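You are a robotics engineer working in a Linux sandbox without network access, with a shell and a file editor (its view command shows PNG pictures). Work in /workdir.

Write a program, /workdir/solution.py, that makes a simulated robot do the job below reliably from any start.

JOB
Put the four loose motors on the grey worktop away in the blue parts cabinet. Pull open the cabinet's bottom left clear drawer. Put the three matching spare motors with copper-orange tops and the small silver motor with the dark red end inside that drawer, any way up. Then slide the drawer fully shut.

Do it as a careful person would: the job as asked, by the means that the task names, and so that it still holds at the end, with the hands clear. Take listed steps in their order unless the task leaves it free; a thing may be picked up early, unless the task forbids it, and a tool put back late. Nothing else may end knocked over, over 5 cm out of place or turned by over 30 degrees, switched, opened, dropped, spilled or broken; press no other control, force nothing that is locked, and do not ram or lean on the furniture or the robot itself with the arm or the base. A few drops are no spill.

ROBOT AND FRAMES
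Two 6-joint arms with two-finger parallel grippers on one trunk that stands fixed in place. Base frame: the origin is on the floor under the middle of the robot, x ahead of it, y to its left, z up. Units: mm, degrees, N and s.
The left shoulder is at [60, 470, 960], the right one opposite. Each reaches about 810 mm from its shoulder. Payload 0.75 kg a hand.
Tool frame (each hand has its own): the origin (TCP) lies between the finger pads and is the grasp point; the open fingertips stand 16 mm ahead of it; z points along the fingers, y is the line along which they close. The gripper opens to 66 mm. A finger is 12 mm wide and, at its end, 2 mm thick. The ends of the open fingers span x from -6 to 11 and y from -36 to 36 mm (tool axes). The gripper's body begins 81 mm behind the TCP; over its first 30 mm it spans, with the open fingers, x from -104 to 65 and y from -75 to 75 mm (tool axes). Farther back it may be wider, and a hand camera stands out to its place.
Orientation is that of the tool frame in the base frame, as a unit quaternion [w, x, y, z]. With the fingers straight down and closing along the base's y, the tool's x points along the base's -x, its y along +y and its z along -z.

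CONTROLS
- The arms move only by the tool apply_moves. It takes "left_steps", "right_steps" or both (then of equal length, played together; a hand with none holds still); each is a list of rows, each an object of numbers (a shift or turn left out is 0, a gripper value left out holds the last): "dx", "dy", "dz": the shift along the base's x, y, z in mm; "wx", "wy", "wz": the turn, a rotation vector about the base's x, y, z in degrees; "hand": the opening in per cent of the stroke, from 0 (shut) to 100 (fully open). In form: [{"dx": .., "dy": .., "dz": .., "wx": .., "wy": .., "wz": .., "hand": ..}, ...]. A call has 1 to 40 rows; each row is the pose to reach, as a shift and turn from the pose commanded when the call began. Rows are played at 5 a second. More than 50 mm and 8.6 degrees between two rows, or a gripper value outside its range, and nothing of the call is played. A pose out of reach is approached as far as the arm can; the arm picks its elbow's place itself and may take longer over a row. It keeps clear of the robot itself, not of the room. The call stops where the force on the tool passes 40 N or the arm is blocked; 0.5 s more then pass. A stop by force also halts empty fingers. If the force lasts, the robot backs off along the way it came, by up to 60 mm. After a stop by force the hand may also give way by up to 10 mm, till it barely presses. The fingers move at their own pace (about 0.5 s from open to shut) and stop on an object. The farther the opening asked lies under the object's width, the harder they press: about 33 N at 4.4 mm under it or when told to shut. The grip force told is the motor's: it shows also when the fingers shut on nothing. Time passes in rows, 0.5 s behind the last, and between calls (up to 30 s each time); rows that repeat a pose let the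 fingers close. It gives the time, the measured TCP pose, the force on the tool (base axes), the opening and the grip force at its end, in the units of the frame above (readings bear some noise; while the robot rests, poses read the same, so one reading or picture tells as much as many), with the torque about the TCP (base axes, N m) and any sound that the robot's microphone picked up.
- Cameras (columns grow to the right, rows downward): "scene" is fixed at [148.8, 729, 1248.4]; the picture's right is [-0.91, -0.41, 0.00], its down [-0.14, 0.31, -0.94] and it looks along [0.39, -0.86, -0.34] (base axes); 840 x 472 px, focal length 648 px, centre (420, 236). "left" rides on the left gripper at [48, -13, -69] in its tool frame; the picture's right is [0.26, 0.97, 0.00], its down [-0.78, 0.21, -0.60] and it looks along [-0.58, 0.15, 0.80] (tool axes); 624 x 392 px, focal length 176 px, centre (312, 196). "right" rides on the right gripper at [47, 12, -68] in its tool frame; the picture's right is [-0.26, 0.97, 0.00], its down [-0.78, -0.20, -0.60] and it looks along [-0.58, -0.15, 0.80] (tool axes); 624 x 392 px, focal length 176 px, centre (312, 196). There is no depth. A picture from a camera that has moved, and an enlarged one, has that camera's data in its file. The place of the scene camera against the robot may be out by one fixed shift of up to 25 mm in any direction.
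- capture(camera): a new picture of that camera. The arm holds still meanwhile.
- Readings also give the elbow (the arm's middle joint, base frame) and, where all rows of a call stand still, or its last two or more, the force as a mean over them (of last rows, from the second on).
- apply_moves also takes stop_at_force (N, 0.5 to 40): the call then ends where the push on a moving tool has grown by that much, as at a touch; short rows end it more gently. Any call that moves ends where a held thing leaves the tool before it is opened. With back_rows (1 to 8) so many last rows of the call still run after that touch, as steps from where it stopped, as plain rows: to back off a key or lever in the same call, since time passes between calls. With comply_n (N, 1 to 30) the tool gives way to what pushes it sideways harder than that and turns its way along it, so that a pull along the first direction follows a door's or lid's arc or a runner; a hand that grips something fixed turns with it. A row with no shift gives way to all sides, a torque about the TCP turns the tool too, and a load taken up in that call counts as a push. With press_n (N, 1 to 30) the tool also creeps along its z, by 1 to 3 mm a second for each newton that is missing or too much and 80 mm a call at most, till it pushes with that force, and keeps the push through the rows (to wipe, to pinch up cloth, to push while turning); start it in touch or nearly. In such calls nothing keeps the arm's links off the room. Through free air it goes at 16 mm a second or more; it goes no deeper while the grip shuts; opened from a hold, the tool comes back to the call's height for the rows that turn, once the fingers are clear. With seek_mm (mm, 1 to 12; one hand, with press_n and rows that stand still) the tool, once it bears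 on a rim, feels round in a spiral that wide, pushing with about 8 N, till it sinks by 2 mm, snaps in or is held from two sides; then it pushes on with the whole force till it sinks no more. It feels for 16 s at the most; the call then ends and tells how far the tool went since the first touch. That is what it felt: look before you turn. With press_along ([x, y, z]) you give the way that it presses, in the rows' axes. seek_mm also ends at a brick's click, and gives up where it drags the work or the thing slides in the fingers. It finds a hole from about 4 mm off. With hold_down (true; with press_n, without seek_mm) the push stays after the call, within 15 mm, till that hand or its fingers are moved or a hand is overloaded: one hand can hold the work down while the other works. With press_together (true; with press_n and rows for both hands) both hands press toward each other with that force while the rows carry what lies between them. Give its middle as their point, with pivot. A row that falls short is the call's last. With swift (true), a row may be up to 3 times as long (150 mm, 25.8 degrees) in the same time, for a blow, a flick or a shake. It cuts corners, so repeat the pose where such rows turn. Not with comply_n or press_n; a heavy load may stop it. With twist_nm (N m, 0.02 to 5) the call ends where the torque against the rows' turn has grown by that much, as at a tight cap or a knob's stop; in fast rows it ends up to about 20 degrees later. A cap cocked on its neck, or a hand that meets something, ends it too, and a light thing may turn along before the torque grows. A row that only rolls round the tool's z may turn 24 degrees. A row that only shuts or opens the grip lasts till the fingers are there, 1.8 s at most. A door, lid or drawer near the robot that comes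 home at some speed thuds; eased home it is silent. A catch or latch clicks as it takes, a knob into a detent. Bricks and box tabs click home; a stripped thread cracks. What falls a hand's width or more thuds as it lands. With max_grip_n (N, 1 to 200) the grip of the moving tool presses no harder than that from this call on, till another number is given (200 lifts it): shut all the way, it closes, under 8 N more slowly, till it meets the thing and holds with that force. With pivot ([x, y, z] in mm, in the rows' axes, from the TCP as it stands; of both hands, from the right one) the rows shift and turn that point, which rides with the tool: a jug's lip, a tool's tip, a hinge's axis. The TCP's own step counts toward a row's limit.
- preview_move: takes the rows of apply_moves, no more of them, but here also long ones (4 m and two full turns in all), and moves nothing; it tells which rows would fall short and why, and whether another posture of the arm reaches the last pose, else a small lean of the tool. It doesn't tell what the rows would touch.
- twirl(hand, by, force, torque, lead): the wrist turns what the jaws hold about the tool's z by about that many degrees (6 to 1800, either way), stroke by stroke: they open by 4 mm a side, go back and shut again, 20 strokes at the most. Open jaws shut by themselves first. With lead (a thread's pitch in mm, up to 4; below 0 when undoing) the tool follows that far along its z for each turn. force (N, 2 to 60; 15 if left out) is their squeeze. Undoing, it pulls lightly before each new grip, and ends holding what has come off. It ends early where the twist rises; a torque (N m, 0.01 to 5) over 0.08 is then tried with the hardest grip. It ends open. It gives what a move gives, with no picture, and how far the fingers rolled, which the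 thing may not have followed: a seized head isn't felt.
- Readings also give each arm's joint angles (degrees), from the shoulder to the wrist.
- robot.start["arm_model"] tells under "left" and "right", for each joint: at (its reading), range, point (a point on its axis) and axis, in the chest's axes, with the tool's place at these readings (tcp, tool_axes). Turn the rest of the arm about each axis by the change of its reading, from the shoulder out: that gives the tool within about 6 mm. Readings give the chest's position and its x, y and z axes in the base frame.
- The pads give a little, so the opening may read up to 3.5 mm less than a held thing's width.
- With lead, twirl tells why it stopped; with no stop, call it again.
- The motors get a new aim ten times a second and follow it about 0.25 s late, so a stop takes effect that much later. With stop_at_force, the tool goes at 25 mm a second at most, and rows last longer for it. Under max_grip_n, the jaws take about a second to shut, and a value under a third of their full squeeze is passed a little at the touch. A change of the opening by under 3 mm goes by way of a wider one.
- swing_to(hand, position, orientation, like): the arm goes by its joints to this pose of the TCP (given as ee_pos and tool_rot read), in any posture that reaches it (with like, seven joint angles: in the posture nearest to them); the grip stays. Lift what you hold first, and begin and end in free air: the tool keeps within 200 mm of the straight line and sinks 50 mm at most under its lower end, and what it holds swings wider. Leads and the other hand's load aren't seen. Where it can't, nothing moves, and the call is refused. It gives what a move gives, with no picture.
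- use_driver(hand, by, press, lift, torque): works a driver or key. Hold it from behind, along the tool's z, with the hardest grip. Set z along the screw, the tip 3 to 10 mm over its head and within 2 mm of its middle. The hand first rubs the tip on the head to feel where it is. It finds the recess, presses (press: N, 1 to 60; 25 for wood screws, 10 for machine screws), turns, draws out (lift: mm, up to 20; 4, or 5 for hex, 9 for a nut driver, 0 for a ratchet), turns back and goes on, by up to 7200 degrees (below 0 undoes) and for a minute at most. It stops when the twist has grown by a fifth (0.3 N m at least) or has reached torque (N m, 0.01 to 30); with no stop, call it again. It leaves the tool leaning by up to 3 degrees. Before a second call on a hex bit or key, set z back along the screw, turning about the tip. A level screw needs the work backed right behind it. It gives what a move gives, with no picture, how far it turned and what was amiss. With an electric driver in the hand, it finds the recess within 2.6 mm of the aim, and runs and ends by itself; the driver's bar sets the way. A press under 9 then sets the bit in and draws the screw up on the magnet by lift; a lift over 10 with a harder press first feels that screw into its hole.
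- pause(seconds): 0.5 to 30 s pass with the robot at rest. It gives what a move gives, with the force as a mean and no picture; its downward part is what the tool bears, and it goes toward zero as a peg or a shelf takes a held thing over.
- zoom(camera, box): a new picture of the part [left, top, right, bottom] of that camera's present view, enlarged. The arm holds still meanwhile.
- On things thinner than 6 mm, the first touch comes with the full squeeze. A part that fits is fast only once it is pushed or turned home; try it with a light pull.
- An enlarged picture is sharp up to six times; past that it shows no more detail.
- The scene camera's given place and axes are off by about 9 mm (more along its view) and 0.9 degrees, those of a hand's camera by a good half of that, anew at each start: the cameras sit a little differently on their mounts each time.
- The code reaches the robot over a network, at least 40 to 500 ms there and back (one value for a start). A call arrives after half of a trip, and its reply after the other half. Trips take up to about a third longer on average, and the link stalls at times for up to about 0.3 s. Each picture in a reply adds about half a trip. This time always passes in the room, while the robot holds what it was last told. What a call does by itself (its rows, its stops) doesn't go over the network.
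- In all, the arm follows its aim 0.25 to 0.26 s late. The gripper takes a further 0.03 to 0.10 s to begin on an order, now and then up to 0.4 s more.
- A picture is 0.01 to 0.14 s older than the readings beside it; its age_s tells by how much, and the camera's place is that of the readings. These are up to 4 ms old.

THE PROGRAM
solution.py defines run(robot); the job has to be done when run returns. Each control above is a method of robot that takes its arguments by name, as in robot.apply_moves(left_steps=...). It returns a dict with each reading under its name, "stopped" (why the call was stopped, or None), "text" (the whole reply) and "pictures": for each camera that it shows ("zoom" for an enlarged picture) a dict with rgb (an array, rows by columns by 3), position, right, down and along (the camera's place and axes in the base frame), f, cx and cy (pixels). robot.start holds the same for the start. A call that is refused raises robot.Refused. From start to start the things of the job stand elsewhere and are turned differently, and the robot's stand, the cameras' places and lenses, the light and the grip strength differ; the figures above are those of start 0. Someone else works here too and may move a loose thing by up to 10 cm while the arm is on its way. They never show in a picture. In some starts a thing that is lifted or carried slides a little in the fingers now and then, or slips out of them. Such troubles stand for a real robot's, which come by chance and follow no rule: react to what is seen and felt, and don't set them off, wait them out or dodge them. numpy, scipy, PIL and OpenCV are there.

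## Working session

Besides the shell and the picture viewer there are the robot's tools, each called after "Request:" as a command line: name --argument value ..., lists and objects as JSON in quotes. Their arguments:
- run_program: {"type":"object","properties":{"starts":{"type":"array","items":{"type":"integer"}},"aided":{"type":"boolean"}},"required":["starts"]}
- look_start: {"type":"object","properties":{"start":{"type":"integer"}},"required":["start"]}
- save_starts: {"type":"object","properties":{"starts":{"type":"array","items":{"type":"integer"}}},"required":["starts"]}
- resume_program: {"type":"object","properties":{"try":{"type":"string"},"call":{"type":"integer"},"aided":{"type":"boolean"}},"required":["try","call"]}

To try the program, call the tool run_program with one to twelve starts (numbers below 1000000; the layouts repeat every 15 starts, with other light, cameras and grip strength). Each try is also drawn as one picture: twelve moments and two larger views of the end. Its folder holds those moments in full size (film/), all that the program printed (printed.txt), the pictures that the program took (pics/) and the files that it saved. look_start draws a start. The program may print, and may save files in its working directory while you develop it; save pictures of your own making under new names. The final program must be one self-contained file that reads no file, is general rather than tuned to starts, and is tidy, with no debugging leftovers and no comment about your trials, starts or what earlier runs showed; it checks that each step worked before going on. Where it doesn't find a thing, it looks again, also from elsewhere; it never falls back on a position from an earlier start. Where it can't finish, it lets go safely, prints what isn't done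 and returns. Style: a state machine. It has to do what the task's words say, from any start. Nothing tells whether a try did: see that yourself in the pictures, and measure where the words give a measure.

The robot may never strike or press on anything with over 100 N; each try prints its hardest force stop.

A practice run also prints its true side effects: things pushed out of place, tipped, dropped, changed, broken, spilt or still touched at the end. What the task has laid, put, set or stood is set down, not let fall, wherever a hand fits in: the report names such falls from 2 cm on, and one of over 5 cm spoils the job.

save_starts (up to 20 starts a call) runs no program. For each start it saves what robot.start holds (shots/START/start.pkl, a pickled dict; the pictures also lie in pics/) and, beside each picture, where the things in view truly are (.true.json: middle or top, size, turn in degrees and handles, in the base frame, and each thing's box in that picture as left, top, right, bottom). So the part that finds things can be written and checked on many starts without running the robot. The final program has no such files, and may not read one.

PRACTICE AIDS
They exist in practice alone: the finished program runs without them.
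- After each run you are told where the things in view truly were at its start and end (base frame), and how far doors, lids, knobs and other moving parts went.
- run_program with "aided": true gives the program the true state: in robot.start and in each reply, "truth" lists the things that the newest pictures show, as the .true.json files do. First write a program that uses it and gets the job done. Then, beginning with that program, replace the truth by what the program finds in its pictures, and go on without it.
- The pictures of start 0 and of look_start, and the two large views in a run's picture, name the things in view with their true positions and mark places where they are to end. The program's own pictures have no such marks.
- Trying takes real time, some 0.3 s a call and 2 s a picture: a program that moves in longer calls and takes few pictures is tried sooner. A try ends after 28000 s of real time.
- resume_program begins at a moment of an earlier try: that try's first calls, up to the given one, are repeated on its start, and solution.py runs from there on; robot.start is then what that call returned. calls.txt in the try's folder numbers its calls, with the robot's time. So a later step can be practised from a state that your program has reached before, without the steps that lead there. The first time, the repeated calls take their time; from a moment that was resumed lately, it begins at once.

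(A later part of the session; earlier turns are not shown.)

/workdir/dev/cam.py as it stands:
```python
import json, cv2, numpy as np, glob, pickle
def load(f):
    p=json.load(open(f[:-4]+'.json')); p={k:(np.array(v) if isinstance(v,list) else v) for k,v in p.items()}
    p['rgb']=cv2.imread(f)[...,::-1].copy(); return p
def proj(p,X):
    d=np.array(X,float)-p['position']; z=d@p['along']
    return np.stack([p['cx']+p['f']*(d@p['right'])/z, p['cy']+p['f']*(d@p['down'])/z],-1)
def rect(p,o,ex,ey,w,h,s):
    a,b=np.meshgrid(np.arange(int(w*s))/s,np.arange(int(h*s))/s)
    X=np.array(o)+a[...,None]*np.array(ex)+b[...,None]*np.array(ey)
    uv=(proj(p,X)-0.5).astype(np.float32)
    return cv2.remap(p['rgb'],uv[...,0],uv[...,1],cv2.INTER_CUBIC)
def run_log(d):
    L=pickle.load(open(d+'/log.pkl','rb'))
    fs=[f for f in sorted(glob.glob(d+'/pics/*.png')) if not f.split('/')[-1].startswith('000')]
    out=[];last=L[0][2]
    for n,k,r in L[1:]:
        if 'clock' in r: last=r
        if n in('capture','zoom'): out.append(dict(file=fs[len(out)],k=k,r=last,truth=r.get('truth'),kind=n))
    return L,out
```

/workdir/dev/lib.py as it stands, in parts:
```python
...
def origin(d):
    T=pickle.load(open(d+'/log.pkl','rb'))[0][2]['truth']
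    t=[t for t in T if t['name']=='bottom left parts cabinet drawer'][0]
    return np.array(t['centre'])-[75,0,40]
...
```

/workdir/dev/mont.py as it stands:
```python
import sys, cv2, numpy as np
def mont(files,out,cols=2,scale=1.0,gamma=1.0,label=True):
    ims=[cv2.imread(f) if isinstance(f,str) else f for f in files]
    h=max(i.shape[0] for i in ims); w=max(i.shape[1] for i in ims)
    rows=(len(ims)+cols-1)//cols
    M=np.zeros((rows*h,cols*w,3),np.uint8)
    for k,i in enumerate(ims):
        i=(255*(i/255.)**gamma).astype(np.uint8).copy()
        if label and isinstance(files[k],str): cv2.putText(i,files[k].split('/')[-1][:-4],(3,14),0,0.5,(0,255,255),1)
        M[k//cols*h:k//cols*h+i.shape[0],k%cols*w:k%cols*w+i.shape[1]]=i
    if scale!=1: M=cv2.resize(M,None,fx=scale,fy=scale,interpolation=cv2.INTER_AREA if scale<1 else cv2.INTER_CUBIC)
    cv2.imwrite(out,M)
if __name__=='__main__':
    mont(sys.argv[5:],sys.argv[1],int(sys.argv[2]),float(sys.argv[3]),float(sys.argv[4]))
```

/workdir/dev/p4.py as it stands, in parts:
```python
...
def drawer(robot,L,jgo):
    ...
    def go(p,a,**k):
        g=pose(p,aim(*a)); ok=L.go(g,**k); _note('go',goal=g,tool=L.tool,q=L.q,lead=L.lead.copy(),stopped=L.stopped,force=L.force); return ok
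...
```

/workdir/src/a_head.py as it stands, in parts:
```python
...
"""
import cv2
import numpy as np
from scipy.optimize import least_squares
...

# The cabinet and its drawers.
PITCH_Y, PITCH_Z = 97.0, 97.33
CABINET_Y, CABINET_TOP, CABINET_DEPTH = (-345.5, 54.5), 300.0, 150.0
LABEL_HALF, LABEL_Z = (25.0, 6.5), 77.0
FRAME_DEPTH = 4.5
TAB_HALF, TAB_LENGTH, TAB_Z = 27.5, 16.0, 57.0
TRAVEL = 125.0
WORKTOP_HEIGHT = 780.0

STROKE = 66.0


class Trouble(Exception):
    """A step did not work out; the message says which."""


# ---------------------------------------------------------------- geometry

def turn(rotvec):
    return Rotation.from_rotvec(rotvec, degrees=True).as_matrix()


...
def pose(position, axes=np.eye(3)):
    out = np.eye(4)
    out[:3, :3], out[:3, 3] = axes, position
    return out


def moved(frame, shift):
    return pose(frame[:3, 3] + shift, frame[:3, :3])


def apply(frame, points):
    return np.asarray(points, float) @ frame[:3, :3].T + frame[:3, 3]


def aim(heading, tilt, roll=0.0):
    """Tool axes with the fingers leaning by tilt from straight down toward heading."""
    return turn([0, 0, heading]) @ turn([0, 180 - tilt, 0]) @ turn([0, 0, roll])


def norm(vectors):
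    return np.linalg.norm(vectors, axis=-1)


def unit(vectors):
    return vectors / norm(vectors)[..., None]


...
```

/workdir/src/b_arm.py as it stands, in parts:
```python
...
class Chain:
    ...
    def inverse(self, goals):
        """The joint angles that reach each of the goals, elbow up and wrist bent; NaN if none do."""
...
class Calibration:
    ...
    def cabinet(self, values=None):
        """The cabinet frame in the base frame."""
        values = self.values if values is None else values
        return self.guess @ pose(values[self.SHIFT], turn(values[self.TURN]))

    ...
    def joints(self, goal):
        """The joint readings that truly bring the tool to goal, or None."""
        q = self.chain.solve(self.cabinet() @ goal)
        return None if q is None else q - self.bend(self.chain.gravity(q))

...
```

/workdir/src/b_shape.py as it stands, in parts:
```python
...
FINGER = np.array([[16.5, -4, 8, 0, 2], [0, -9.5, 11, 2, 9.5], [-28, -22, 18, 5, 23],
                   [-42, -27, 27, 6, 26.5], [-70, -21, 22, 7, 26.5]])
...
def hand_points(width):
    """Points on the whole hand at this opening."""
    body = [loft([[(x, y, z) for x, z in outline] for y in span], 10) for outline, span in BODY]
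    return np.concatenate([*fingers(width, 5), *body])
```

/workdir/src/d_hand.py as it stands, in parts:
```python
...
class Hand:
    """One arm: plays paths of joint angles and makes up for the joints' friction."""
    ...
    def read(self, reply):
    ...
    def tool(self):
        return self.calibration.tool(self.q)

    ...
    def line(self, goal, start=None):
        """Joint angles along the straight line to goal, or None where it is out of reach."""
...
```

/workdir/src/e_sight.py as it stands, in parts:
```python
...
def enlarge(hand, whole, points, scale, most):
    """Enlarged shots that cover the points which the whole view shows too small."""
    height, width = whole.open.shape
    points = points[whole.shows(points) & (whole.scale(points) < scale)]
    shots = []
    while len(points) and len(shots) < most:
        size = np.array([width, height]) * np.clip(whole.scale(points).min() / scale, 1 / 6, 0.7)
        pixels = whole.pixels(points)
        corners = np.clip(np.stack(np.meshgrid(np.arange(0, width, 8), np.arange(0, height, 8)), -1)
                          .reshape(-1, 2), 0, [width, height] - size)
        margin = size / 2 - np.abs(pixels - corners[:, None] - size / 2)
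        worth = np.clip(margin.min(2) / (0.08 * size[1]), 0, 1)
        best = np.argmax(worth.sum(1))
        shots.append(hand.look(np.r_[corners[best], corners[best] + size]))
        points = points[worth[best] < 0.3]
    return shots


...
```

View /workdir/dev/m.png

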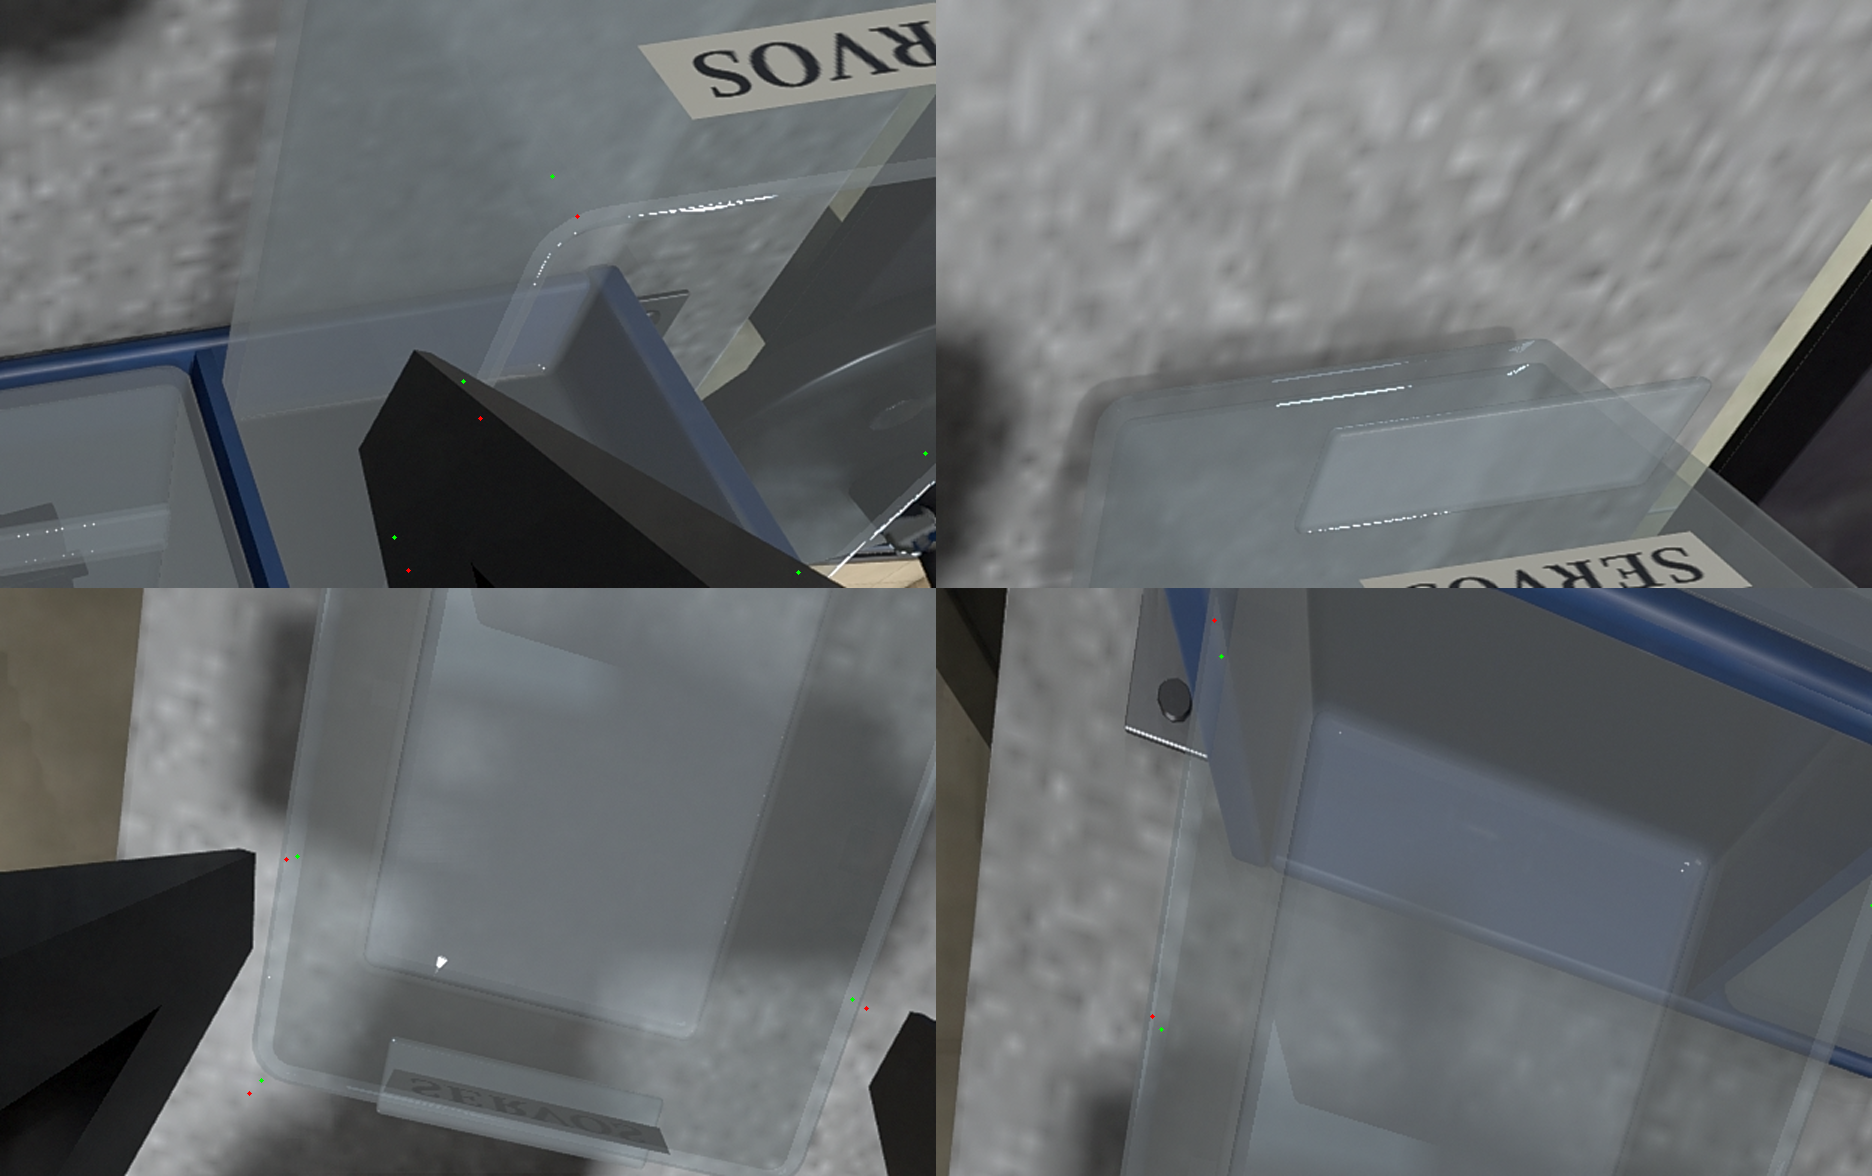

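```bash
cd /workdir && python3 - <<'E'
p='/workdir/src/a_head.py'; s=open(p).read()
i=s.index('# The cabinet and its drawers.'); j=s.index('class Trouble')
s=s[:i]+'''# The cabinet and its drawers.
PITCH_Y, PITCH_Z = 97.0, 97.33
CABINET_Y, CABINET_TOP, CABINET_DEPTH = (-345.5, 54.5), 300.0, 150.0
LABEL_HALF, LABEL_Z = (25.0, 6.5), 77.0
FRAME_DEPTH = 4.5
TAB_HALF, TAB_LENGTH, TAB_Z = 27.5, 16.0, 57.0
DRAWER_HALF, DRAWER_FLOOR, DRAWER_RIM, DRAWER_INSIDE = 43.5, 12.0, 94.0, (4.0, 149.0)
TRAVEL = 125.0

# The worktop in front of the cabinet, and the other things on it.
WORKTOP_HEIGHT, WORKTOP_X, WORKTOP_Y = 780.0, (-345.0, 0.0), (-395.0, 100.0)
POT_RADIUS, POT_HEIGHT = 40.0, 98.0
PENCIL_RADIUS = 4.0

STROKE = 66.0
UP = np.array([0.0, 0.0, 1.0])


'''+s[j:]
s=s.replace('''    return turn([0, 0, heading]) @ turn([0, 180 - tilt, 0]) @ turn([0, 0, roll])''','''    angles = np.stack(np.broadcast_arrays(heading, 180 - np.asarray(tilt), roll), -1)
    return Rotation.from_euler("ZYZ", angles, degrees=True).as_matrix()''')
s=s.replace('''    out = np.eye(4)
    out[:3, :3], out[:3, 3] = axes, position
    return out
''','''    """A frame, or a stack of frames, as 4 by 4 matrices."""
    out = np.zeros(np.broadcast_shapes(np.shape(position)[:-1], axes.shape[:-2]) + (4, 4))
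    out[..., :3, :3], out[..., :3, 3], out[..., 3, 3] = axes, position, 1
    return out
''')
s=s.replace('''def norm(vectors):''','''def grid(*ranges):
    """Every combination of the values in the ranges, one to a row."""
    return np.stack(np.meshgrid(*ranges, indexing="ij"), -1).reshape(-1, len(ranges)).astype(float)


def norm(vectors):''')
s=s.replace('import cv2\n','from dataclasses import dataclass, replace\n\nimport cv2\n')
open(p,'w').write(s)
p='/workdir/src/e_sight.py'; s=open(p).read()
s=s.replace('''np.clip(np.stack(np.meshgrid(np.arange(0, width, 8), np.arange(0, height, 8)), -1)
                          .reshape(-1, 2), 0, [width, height] - size)''','''np.clip(grid(range(0, width, 8), range(0, height, 8)), 0, [width, height] - size)''')
open(p,'w').write(s)
E
cat > src/b_things.py <<'E'
# ---------------------------------------------------------------- the things

@dataclass(frozen=True)
class Kind:
    """A type of motor, measured along its axis from the point where it is gripped."""

    name: str
    count: int
    radius: float
    stations: tuple  # the plain end, the start of the coloured part, the coloured end
    end_radius: float
    shaft: tuple


SPARE = Kind("spare motor", 3, 14.0, (-12.0, 7.0, 16.0), 9.0, (16.0, 27.0))
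SMALL = Kind("small motor", 1, 12.0, (-13.5, 10.0, 13.5), 12.0, (-21.0, -13.5))


def cylinder_distance(points, origin, axis, span, radius):
    offset = points - origin
    along = offset @ axis
    aside = np.sqrt(np.maximum((offset ** 2).sum(-1) - along ** 2, 0)) - radius
    beyond = np.maximum(span[0] - along, along - span[1])
    return np.hypot(np.maximum(aside, 0), np.maximum(beyond, 0)) + np.minimum(np.maximum(aside, beyond), 0)


def box_distance(points, low, high):
    beyond = np.maximum(low - points, points - high)
    return norm(np.maximum(beyond, 0)) + np.minimum(beyond.max(-1), 0)


@dataclass(eq=False)
class Motor:
    kind: Kind
    centre: np.ndarray
    axis: np.ndarray  # toward the coloured end
    score: float = 0.0
    failures: int = 0

    @property
    def lying(self):
        return abs(self.axis[2]) < 0.5

    def seen_from(self, frame):
        """The same motor with its place carried through frame."""
        return replace(self, centre=apply(frame, self.centre), axis=frame[:3, :3] @ self.axis)

    def points(self):
        """Points on its outline."""
        kind, angles = self.kind, np.radians(np.arange(0, 360, 30))[:, None]
        side = unit(np.cross(self.axis, [0.6, 0.8, 0.01] if not self.lying else UP))
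        ring = np.cos(angles) * side + np.sin(angles) * np.cross(self.axis, side)
        rings = zip(kind.stations + kind.shaft, (kind.radius, kind.radius, kind.end_radius, 1, 1))
        return self.centre + np.concatenate([along * self.axis + radius * ring for along, radius in rings])

    def distance(self, points):
        kind = self.kind
        return np.minimum(cylinder_distance(points, self.centre, self.axis, kind.stations[::2], kind.radius),
                          cylinder_distance(points, self.centre, self.axis, kind.shaft, 2))


@dataclass
class World:
    """What the hand has to keep clear of."""

    drawer: float = 0.0  # how far it is out
    motors: tuple = ()  # those on the worktop
    pot: np.ndarray = None  # the middle of its foot
    pencil: np.ndarray = None  # its two ends

    def without(self, motor):
        return replace(self, motors=tuple(other for other in self.motors if other is not motor))

    def cabinet_room(self, points):
        """Distance to the cabinet and the handles of its shut drawers."""
        far = CABINET_Y[0] + TAB_HALF
        boxes = [([0, CABINET_Y[0], 0], [CABINET_DEPTH, CABINET_Y[1], CABINET_TOP])]
        for row, near in enumerate((TAB_HALF - PITCH_Y, TAB_HALF, TAB_HALF)):
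            height = TAB_Z + row * PITCH_Z
            boxes.append(([-TAB_LENGTH, far, height - 3], [0, near, height + 3]))
        return min(box_distance(points, *box).min() for box in boxes)

    def drawer_room(self, points):
        """Distance to the drawer, taken as solid, and its handle."""
        front = -self.drawer
        boxes = (([front, -DRAWER_HALF, 8], [1, DRAWER_HALF, DRAWER_RIM]),
                 ([front - TAB_LENGTH, -TAB_HALF, TAB_Z - 3], [front, TAB_HALF, TAB_Z + 3]))
        return min(box_distance(points, *box).min() for box in boxes)

    def loose_room(self, points):
        """Distance to the things that stand on the worktop."""
        rooms = [motor.distance(points).min() for motor in self.motors]
        if self.pot is not None:
            rooms.append(cylinder_distance(points, self.pot, UP, (0, POT_HEIGHT), POT_RADIUS + 4).min())
        if self.pencil is not None:
            span = self.pencil[1] - self.pencil[0]
            rooms.append(cylinder_distance(points, self.pencil[0], unit(span), (0, norm(span)),
                                           PENCIL_RADIUS).min() + 2)
        return min(rooms, default=np.inf)

    def room(self, points):
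        return min(self.cabinet_room(points), self.drawer_room(points), self.loose_room(points))

    def in_drawer_way(self, motor):
        way = [-TRAVEL - 2, -DRAWER_HALF, 0], [0, DRAWER_HALF, DRAWER_RIM]
        return box_distance(motor.points(), *way).min() < 6
E
cat > src/f_plan.py <<'E'
# ---------------------------------------------------------------- planning

PAD = np.array([2.0, 0.0, 10.5])  # the point of the tool that is laid on a motor's centre
STAND_OFF = 70.0
STOW_TILT = 21.0


def jaws_for(motor):
    """The opening with which the fingers go round a motor."""
    return 2 * motor.kind.radius + 15


def backed(tool, distance):
    return moved(tool, -distance * tool[:3, 2])


def strain(hand, tools):
    """How awkward each tool pose is for the arm; infinite where it is out of reach."""
    chain = hand.chain
    q = chain.inverse(hand.calibration.cabinet() @ tools)
    to_limit = np.minimum(q - chain.limits[:, 0], chain.limits[:, 1] - q)[..., [1, 3, 4, 5]].min(-1)
    cost = (np.clip(50 - q[..., 2], 0, None) / 6) ** 2 + (np.clip(25 - q[..., 4], 0, None) / 5) ** 2
    return np.where(to_limit > 8, cost + np.clip(14 - to_limit, 0, None) / 3, np.inf)


def crowding(room):
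    """What it costs to come that close to something."""
    return np.inf if room < 1.5 else (max(10 - room, 0) / 2.5) ** 2


def cheapest(costs, further_cost):
    """The index and cost of the best candidate; further_cost is asked only where it may matter."""
    best, least = None, np.inf
    for index in np.argsort(costs):
        if costs[index] >= least:
            break
        total = costs[index] + further_cost(index)
        if total < least:
            best, least = index, total
    return best, least


def grasps(motor):
    """Tool poses that hold the motor, and how ill each suits the way into the drawer."""
    if motor.lying:
        end, skew, tilt, lean, roll = grid((0, 180), (-14, -7, 0, 7, 14), range(-14, 50, 7),
                                           range(-28, 29, 7), (0, 180)).T
        heading = np.degrees(np.arctan2(motor.axis[1], motor.axis[0])) + end + skew
        axes = turn(lean[:, None] * motor.axis) @ aim(heading, tilt, roll)
        costs = (skew / 8) ** 2 + (lean / 14) ** 2
    else:
        heading, tilt, roll = grid(range(-180, 180, 8), np.arange(0, 52, 3.5), (0, 180)).T
        axes, costs = aim(heading, tilt, roll), 0
    askew = np.abs(np.where(roll == 180, tilt, -tilt) - STOW_TILT)
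    return pose(motor.centre - axes @ PAD, axes), costs + np.minimum((askew / 10) ** 2, 2 + askew / 20)


def grasp_room(world, tool, motor):
    """The least room that the hand has on its way to a grasp and up from it."""
    shape = hand_points(jaws_for(motor))
    points = apply(tool, shape)
    if (points[:, 2] - np.where(shape[:, 2] > -30, 1.0, 12.0)).min() < 0:
        return 0.0
    room = world.room(points)
    if room > 1.5:
        shifts = [-distance * tool[:3, 2] for distance in (20, 45, STAND_OFF)] + [25 * UP, 50 * UP]
        room = min(room, world.room(points[::2] + np.array(shifts)[:, None]))
    return room


def plan_grasp(hand, world, motor):
    """The best tool pose to pick a motor up with, and its cost; None if there is no way."""
    tools, costs = grasps(motor)
    starts = pose(tools[:, :3, 3] - STAND_OFF * tools[:, :3, 2], tools[:, :3, :3])
    costs = costs + strain(hand, tools) + strain(hand, starts) / 2
    others = world.without(motor)
    best, cost = cheapest(costs, lambda index: crowding(grasp_room(others, tools[index], motor)))
    return (None if best is None else tools[best]), cost


def plan_aside(hand, world, held, grasp):
    """A tool pose that sets the held motor down where the open drawer leaves it in reach."""
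    x, y, swing = grid(np.arange(-270, -149, 20), np.arange(-200, 41, 20), range(-60, 61, 15)).T
    axes = turn(swing[:, None] * UP) @ grasp[:3, :3]
    spots = np.c_[x, y, np.full(len(x), apply(grasp, held.centre)[2])]
    tools = pose(spots - axes @ held.centre, axes)
    costs = strain(hand, tools) + norm(tools[:, :3, 3] - grasp[:3, 3]) / 60 + np.abs(swing) / 40
    opened = replace(world, drawer=TRAVEL)

    def further_cost(index):
        motor = held.seen_from(tools[index])
        outline = motor.points()
        room = min(opened.loose_room(outline), opened.drawer_room(outline) - 20)
        return crowding(room / 5) + crowding(grasp_room(world, tools[index], motor)) if room > 15 else np.inf

    best = cheapest(costs, further_cost)[0]
    return None if best is None else tools[best]


def plan_stow(hand, world, held, wanted):
    """The two tool poses in the drawer: where the motor comes down, and where it is let go.

    The fingers only just fit between the drawer's sides, so the motors go in one
    row. Each comes down at the front and is carried back toward wanted (the x of
    its front end), pushing the earlier ones ahead of it.
    """
    shape = hand_points(2 * held.kind.radius)
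    body, outline = shape[shape[:, 2] <= FINGER[-1, 0]], held.points()
    wall = -world.drawer + DRAWER_INSIDE[0]
    plans = []
    for tilt in np.arange(9, 37, 3):
        axes = aim(0, tilt, 180)
        carried, rim = outline @ axes.T, shape @ axes.T
        resting = DRAWER_FLOOR - carried[:, 2].min()
        for fall in (3, 6, 9, 12, 15, 18, 24, 30):
            height = resting + fall
            places = np.arange(max(wall + 4 - rim[rim[:, 2] + height < DRAWER_RIM + 3, 0].min(initial=0),
                                   wall + 3 - carried[:, 0].min()), -15, 3.0)
            tools = pose(grid(places, [0], [height]), axes)
            efforts = strain(hand, tools)
            usable = [index for index, tool in enumerate(tools) if efforts[index] < 20
                      and world.drawer_room(apply(tool, body)) > 2 and world.cabinet_room(apply(tool, shape)) > 4]
            if usable:
                fronts = places[usable] + carried[:, 0].min()
                last = usable[int(np.argmin(np.abs(fronts - wanted)))]
                cost = ((fall / 10) ** 2 + 30 * (fall > 18) + efforts[last] + np.abs(fronts - wanted).min() / 3
                        + (fronts[0] - wall) / 8 + np.hypot(*(axes @ held.axis)[:2]) * (not held.lying))
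                plans.append((cost, tools[usable[0]], tools[last]))
    return min(plans, key=lambda plan: plan[0])[1:] if plans else None


def plan_travel(hand, world, goal, load=None):
    """Joint angles that take the hand to goal through free air, or None."""
    shape = hand_points(hand.width)[::2]
    if load is not None:
        shape = np.r_[shape, load.points()]

    def room(tool):
        points = apply(tool, shape)
        return min(world.room(points), points[:, 2].min() - 40)

    def raised(tool, height, x):
        return moved(tool, [min(x - tool[0, 3], 0), 0, max(height - tool[2, 3], 0)])

    start = hand.tool
    enough = min(12, room(start) - 1, room(goal) - 1)
    best, most = None, min(enough, 3)
    for height, x in ((0, 0), (100, 0), (135, 0), (150, -100), (180, -150), (230, -200)):
        top = raised(goal, height, x)
        up, down, over = hand.line(raised(start, height, x)), hand.line(goal, top), hand.calibration.joints(top)
        if up is None or down is None or over is None:
            continue
        path = up + list(np.linspace(up[-1], over, 2 + int(np.abs(over - up[-1]).max() / 3))) + down
        least = min(room(hand.calibration.tool(q)) for q in path)
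        if least >= most:
            best, most = path, least
            if least >= enough:
                break
    return best
E
python3 - <<'E'
exec(open('/workdir/dev/lib.py').read())
import time
class Fake: pass
for k in range(15):
    r=Fake(); r.start=pickle.load(open(f'/workdir/shots/{k}/start.pkl','rb')); H=Hand(r,'left')
    T={}
    for f in glob.glob(f'/workdir/shots/{k}/pics/*.true.json'):
        for t in json.load(open(f))['things']: T[t['name'],tuple(t['centre'])]=t
    T=list(T.values()); o=np.array([t for t in T if t['name']=='bottom left parts cabinet drawer'][0]['centre'])-[75,0,40]
    H.calibration.values[21:24]=o-[650,200,780]
    ms=[];W=World()
    for t in T:
        c=np.array(t['centre'])-o; a=np.radians(t.get('yaw',0))
        if t['name']=='spare motor': ms.append(Motor(SPARE,np.r_[c[:2],12],UP))
        if t['name']=='small brushed motor': ms.append(Motor(SMALL,c,np.array([np.sin(a),-np.cos(a),0])))
        if t['name']=='pen pot': W.pot=np.r_[c[:2],0]
        if t['name']=='pencil': W.pencil=c+86*np.array([[-1],[1]])*[np.cos(a),np.sin(a),0]
    W.motors=tuple(ms); print(k,o)
    for m in ms:
        t0=time.time(); way=W.in_drawer_way(m); w=replace(W,drawer=0 if way else 125,motors=(m,))
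        g,c=plan_grasp(H,w,m); s='  %s %s %s'%(m.kind.name[:5],m.centre[:2].round(0),'WAY' if way else '')
        if g is None: print(s,'none %.1fs'%(time.time()-t0)); continue
        z=g[:3,2]; s+=' head %.0f tilt %.0f flip %d cost %.1f'%(np.degrees(np.arctan2(z[1],z[0])),np.degrees(np.arccos(-z[2])),g[2,0]>0,c)+' all %.1f'%plan_grasp(H,replace(W,drawer=w.drawer),m)[1]
        held=m.seen_from(np.linalg.inv(g))
        if way: a=plan_aside(H,W.without(m),held,g); s+=' aside %s'%(a[:3,3] if a is not None else None)
        else:
            p=plan_stow(H,replace(W,drawer=124.5),held,-50)
            s+=' stow %s -> %.0f tilt %.0f fall %.0f'%(p[0][:3,3],p[1][0,3],np.degrees(np.arccos(-p[0][2,2])),held.seen_from(p[0]).points()[:,2].min()-12) if p else ' NO STOW'
        print(s,'%.1fs'%(time.time()-t0))
E
```

```text
0 [640. 205. 780.]
  spare [-153.  -18.]  head 20 tilt 21 flip 1 cost 0.1 all 0.1 stow [-78.3   0.   38. ] -> -48 tilt 15 fall 3 2.1s
  spare [-168. -200.]  head -12 tilt 21 flip 1 cost 0.0 all 0.0 stow [-78.3   0.   38. ] -> -48 tilt 15 fall 3 1.2s
  spare [ -92. -143.]  head -12 tilt 21 flip 1 cost 0.1 all 0.8 stow [-78.3   0.   38. ] -> -48 tilt 15 fall 3 1.6s
  small [ -76. -189.]  head -72 tilt 37 flip 0 cost 20.8 all 20.8 stow [-78.6   0.   42.4] -> -49 tilt 15 fall 3 5.0s
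1 [690. 155. 780.]
  spare [-297.    3.]  head 172 tilt 21 flip 1 cost 0.0 all 0.0 stow [-73.3   0.   48.1] -> -61 tilt 21 fall 15 0.3s
  spare [-276. -158.]  head -4 tilt 21 flip 1 cost 0.0 all 0.0 stow [-73.3   0.   48.1] -> -61 tilt 21 fall 15 0.3s
  spare [-224. -131.]  head -76 tilt 21 flip 1 cost 0.0 all 0.0 stow [-73.3   0.   48.1] -> -61 tilt 21 fall 15 0.3s
  small [-189. -190.]  head -17 tilt 36 flip 1 cost 3.8 all 16.4 stow [-73.3   0.   47.8] -> -61 tilt 21 fall 12 3.1s
2 [640. 105. 780.]
  spare [-244.   24.]  head 84 tilt 21 flip 1 cost 0.0 all 0.0 stow [-73.3   0.   48.1] -> -49 tilt 21 fall 15 0.8s
  spare [-232.  -73.]  head -28 tilt 21 flip 1 cost 0.0 all 0.0 stow [-73.3   0.   48.1] -> -49 tilt 21 fall 15 0.7s
  spare [-155.   36.]  head -12 tilt 21 flip 1 cost 0.0 all 0.0 stow [-73.3   0.   48.1] -> -49 tilt 21 fall 15 1.0s
  small [-154.  -34.]  none 12.1s
3 [640. 205. 780.]
  spare [-266.  -25.]  head 100 tilt 21 flip 1 cost 0.0 all 0.0 stow [-78.3   0.   38. ] -> -48 tilt 15 fall 3 1.4s
  spare [-228. -186.]  head 20 tilt 21 flip 1 cost 0.0 all 0.0 stow [-78.3   0.   38. ] -> -48 tilt 15 fall 3 1.3s
  spare [-143.  -64.]  head 44 tilt 21 flip 1 cost 0.0 all 0.0 stow [-78.3   0.   38. ] -> -48 tilt 15 fall 3 1.6s
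  small [-176. -116.]  head 26 tilt 21 flip 1 cost 0.0 all 0.0 stow [-78.3   0.   38. ] -> -48 tilt 15 fall 3 1.9s
4 [640. 206. 780.]
  spare [-289.   61.]  head 172 tilt 21 flip 1 cost 0.0 all 0.0 stow [-78.3   0.   38. ] -> -48 tilt 15 fall 3 1.8s
  spare [-220. -176.]  head -4 tilt 21 flip 1 cost 0.0 all 0.0 stow [-78.3   0.   38. ] -> -48 tilt 15 fall 3 1.5s
  spare [-116.   14.] WAY head 20 tilt 21 flip 1 cost 0.0 all 0.0 aside [-215.3   18.1   21.1] 0.4s
  small [-159.  -77.]  head 53 tilt 22 flip 1 cost 0.2 all 0.2 stow [-78.3   0.   38. ] -> -48 tilt 15 fall 3 1.3s
5 [640. 256. 780.]
  spare [-309.  -52.]  head 172 tilt 21 flip 1 cost 0.0 all 0.0 stow [-78.3   0.   38. ] -> -48 tilt 15 fall 3 1.3s
  spare [-181. -161.]  head 36 tilt 21 flip 1 cost 0.0 all 0.0 stow [-78.3   0.   38. ] -> -48 tilt 15 fall 3 1.3s
  spare [-152.  -20.]  head 20 tilt 21 flip 1 cost 0.0 all 0.0 stow [-78.3   0.   38. ] -> -48 tilt 15 fall 3 1.8s
  small [-150.  -86.]  head 67 tilt 21 flip 1 cost 0.0 all 0.0 stow [-78.3   0.   38. ] -> -48 tilt 15 fall 3 1.3s
6 [640. 205. 780.]
  spare [-258.   45.]  head 52 tilt 21 flip 1 cost 0.0 all 0.0 stow [-78.3   0.   38. ] -> -48 tilt 15 fall 3 1.4s
  spare [-230. -134.]  head 4 tilt 21 flip 1 cost 0.0 all 0.0 stow [-78.3   0.   38. ] -> -48 tilt 15 fall 3 1.4s
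  spare [-182.  -87.]  head -4 tilt 21 flip 1 cost 0.0 all 0.0 stow [-78.3   0.   38. ] -> -48 tilt 15 fall 3 1.3s
  small [-143. -150.]  head -12 tilt 21 flip 1 cost 0.0 all 0.0 stow [-78.3   0.   38. ] -> -48 tilt 15 fall 3 1.4s
7 [640. 205. 780.]
  spare [-287.  -57.]  head 172 tilt 21 flip 1 cost 0.0 all 0.0 stow [-78.3   0.   38. ] -> -48 tilt 15 fall 3 1.4s
  spare [-273. -214.]  head -28 tilt 21 flip 1 cost 0.0 all 0.0 stow [-78.3   0.   38. ] -> -48 tilt 15 fall 3 1.5s
  spare [-196. -117.]  head 52 tilt 21 flip 1 cost 0.0 all 0.0 stow [-78.3   0.   38. ] -> -48 tilt 15 fall 3 1.7s
  small [-178. -190.]  head 0 tilt 21 flip 1 cost 0.0 all 0.0 stow [-78.3   0.   38. ] -> -48 tilt 15 fall 3 2.2s
8 [690. 256. 780.]
  spare [-216.   20.]  head 36 tilt 21 flip 1 cost 0.0 all 0.0 stow [-78.3   0.   38. ] -> -48 tilt 15 fall 3 1.5s
  spare [-293. -289.]  head -4 tilt 21 flip 1 cost 0.0 all 0.0 stow [-78.3   0.   38. ] -> -48 tilt 15 fall 3 1.1s
  spare [-198. -127.]  head 44 tilt 21 flip 1 cost 0.0 all 0.0 stow [-78.3   0.   38. ] -> -48 tilt 15 fall 3 1.1s
  small [-212. -200.]  head -86 tilt 21 flip 1 cost 0.0 all 0.0 stow [-78.3   0.   38. ] -> -48 tilt 15 fall 3 1.1s
9 [640. 206. 780.]
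  spare [-276.   48.]  head 100 tilt 21 flip 1 cost 0.0 all 0.0 stow [-78.3   0.   38. ] -> -48 tilt 15 fall 3 1.4s
  spare [-235. -100.]  head 76 tilt 21 flip 1 cost 0.0 all 0.0 stow [-78.3   0.   38. ] -> -48 tilt 15 fall 3 1.4s
  spare [-148.   -7.]  head 4 tilt 49 flip 0 cost 14.7 all 14.7 stow [-78.6   0.   42.4] -> -49 tilt 15 fall 3 48.7s
  small [ -33. -122.]  none 6.0s
10 [640. 205. 780.]
  spare [-246.   34.]  head -156 tilt 21 flip 1 cost 0.0 all 0.0 stow [-78.3   0.   38. ] -> -48 tilt 15 fall 3 2.1s
  spare [-252.  -86.]  head -180 tilt 21 flip 1 cost 0.0 all 0.0 stow [-78.3   0.   38. ] -> -48 tilt 15 fall 3 2.0s
  spare [-173.  -51.]  head 68 tilt 21 flip 1 cost 0.0 all 0.0 stow [-78.3   0.   38. ] -> -48 tilt 15 fall 3 2.1s
  small [-136. -108.]  head 0 tilt 21 flip 1 cost 0.0 all 0.2 stow [-78.3   0.   38. ] -> -48 tilt 15 fall 3 2.1s
11 [640. 205. 780.]
  spare [-305.   10.]  head 172 tilt 21 flip 1 cost 0.0 all 0.0 stow [-78.3   0.   38. ] -> -48 tilt 15 fall 3 2.1s
  spare [-233. -118.]  head -20 tilt 21 flip 1 cost 0.0 all 0.0 stow [-78.3   0.   38. ] -> -48 tilt 15 fall 3 2.1s
  spare [-158.  -48.]  head 60 tilt 21 flip 1 cost 0.0 all 1.6 stow [-78.3   0.   38. ] -> -48 tilt 15 fall 3 7.3s
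  small [-136.  -92.]  head 18 tilt 22 flip 1 cost 0.2 all 7.3 stow [-78.3   0.   38. ] -> -48 tilt 15 fall 3 13.3s
12 [640. 205. 780.]
  spare [-253. -145.]  head -156 tilt 21 flip 1 cost 0.0 all 0.0 stow [-78.3   0.   38. ] -> -48 tilt 15 fall 3 1.8s
  spare [-217. -195.]  head -4 tilt 21 flip 1 cost 0.0 all 0.0 stow [-78.3   0.   38. ] -> -48 tilt 15 fall 3 1.7s
  spare [-156.  -78.]  head 44 tilt 21 flip 1 cost 0.0 all 0.0 stow [-78.3   0.   38. ] -> -48 tilt 15 fall 3 1.8s
  small [-136. -148.]  head 0 tilt 21 flip 1 cost 0.0 all 0.0 stow [-78.3   0.   38. ] -> -48 tilt 15 fall 3 1.8s
13 [640. 205. 780.]
  spare [-229.   37.]  head 52 tilt 21 flip 1 cost 0.0 all 0.0 stow [-78.3   0.   38. ] -> -48 tilt 15 fall 3 2.5s
  spare [-271. -123.]  head -164 tilt 21 flip 1 cost 0.0 all 0.0 stow [-78.3   0.   38. ] -> -48 tilt 15 fall 3 1.7s
  spare [-211.  -82.]  head 60 tilt 21 flip 1 cost 0.0 all 0.0 stow [-78.3   0.   38. ] -> -48 tilt 15 fall 3 1.8s
  small [-136. -137.]  head 0 tilt 21 flip 1 cost 0.0 all 0.0 stow [-78.3   0.   38. ] -> -48 tilt 15 fall 3 1.7s
14 [640. 206. 780.]
  spare [-228.   -1.]  head 28 tilt 21 flip 1 cost 0.0 all 0.0 stow [-78.3   0.   38. ] -> -48 tilt 15 fall 3 1.9s
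  spare [-282. -211.]  head 28 tilt 21 flip 1 cost 0.0 all 0.0 stow [-78.3   0.   38. ] -> -48 tilt 15 fall 3 1.8s
  spare [ -65. -139.]  head -4 tilt 31 flip 1 cost 1.4 all 1.4 stow [-78.6   0.   40.1] -> -49 tilt 15 fall 3 2.3s
  small [ -75. -205.]  head -50 tilt 37 flip 1 cost 5.7 all 8.9 stow [-78.6   0.   40.4] -> -49 tilt 15 fall 3 3.9s
```

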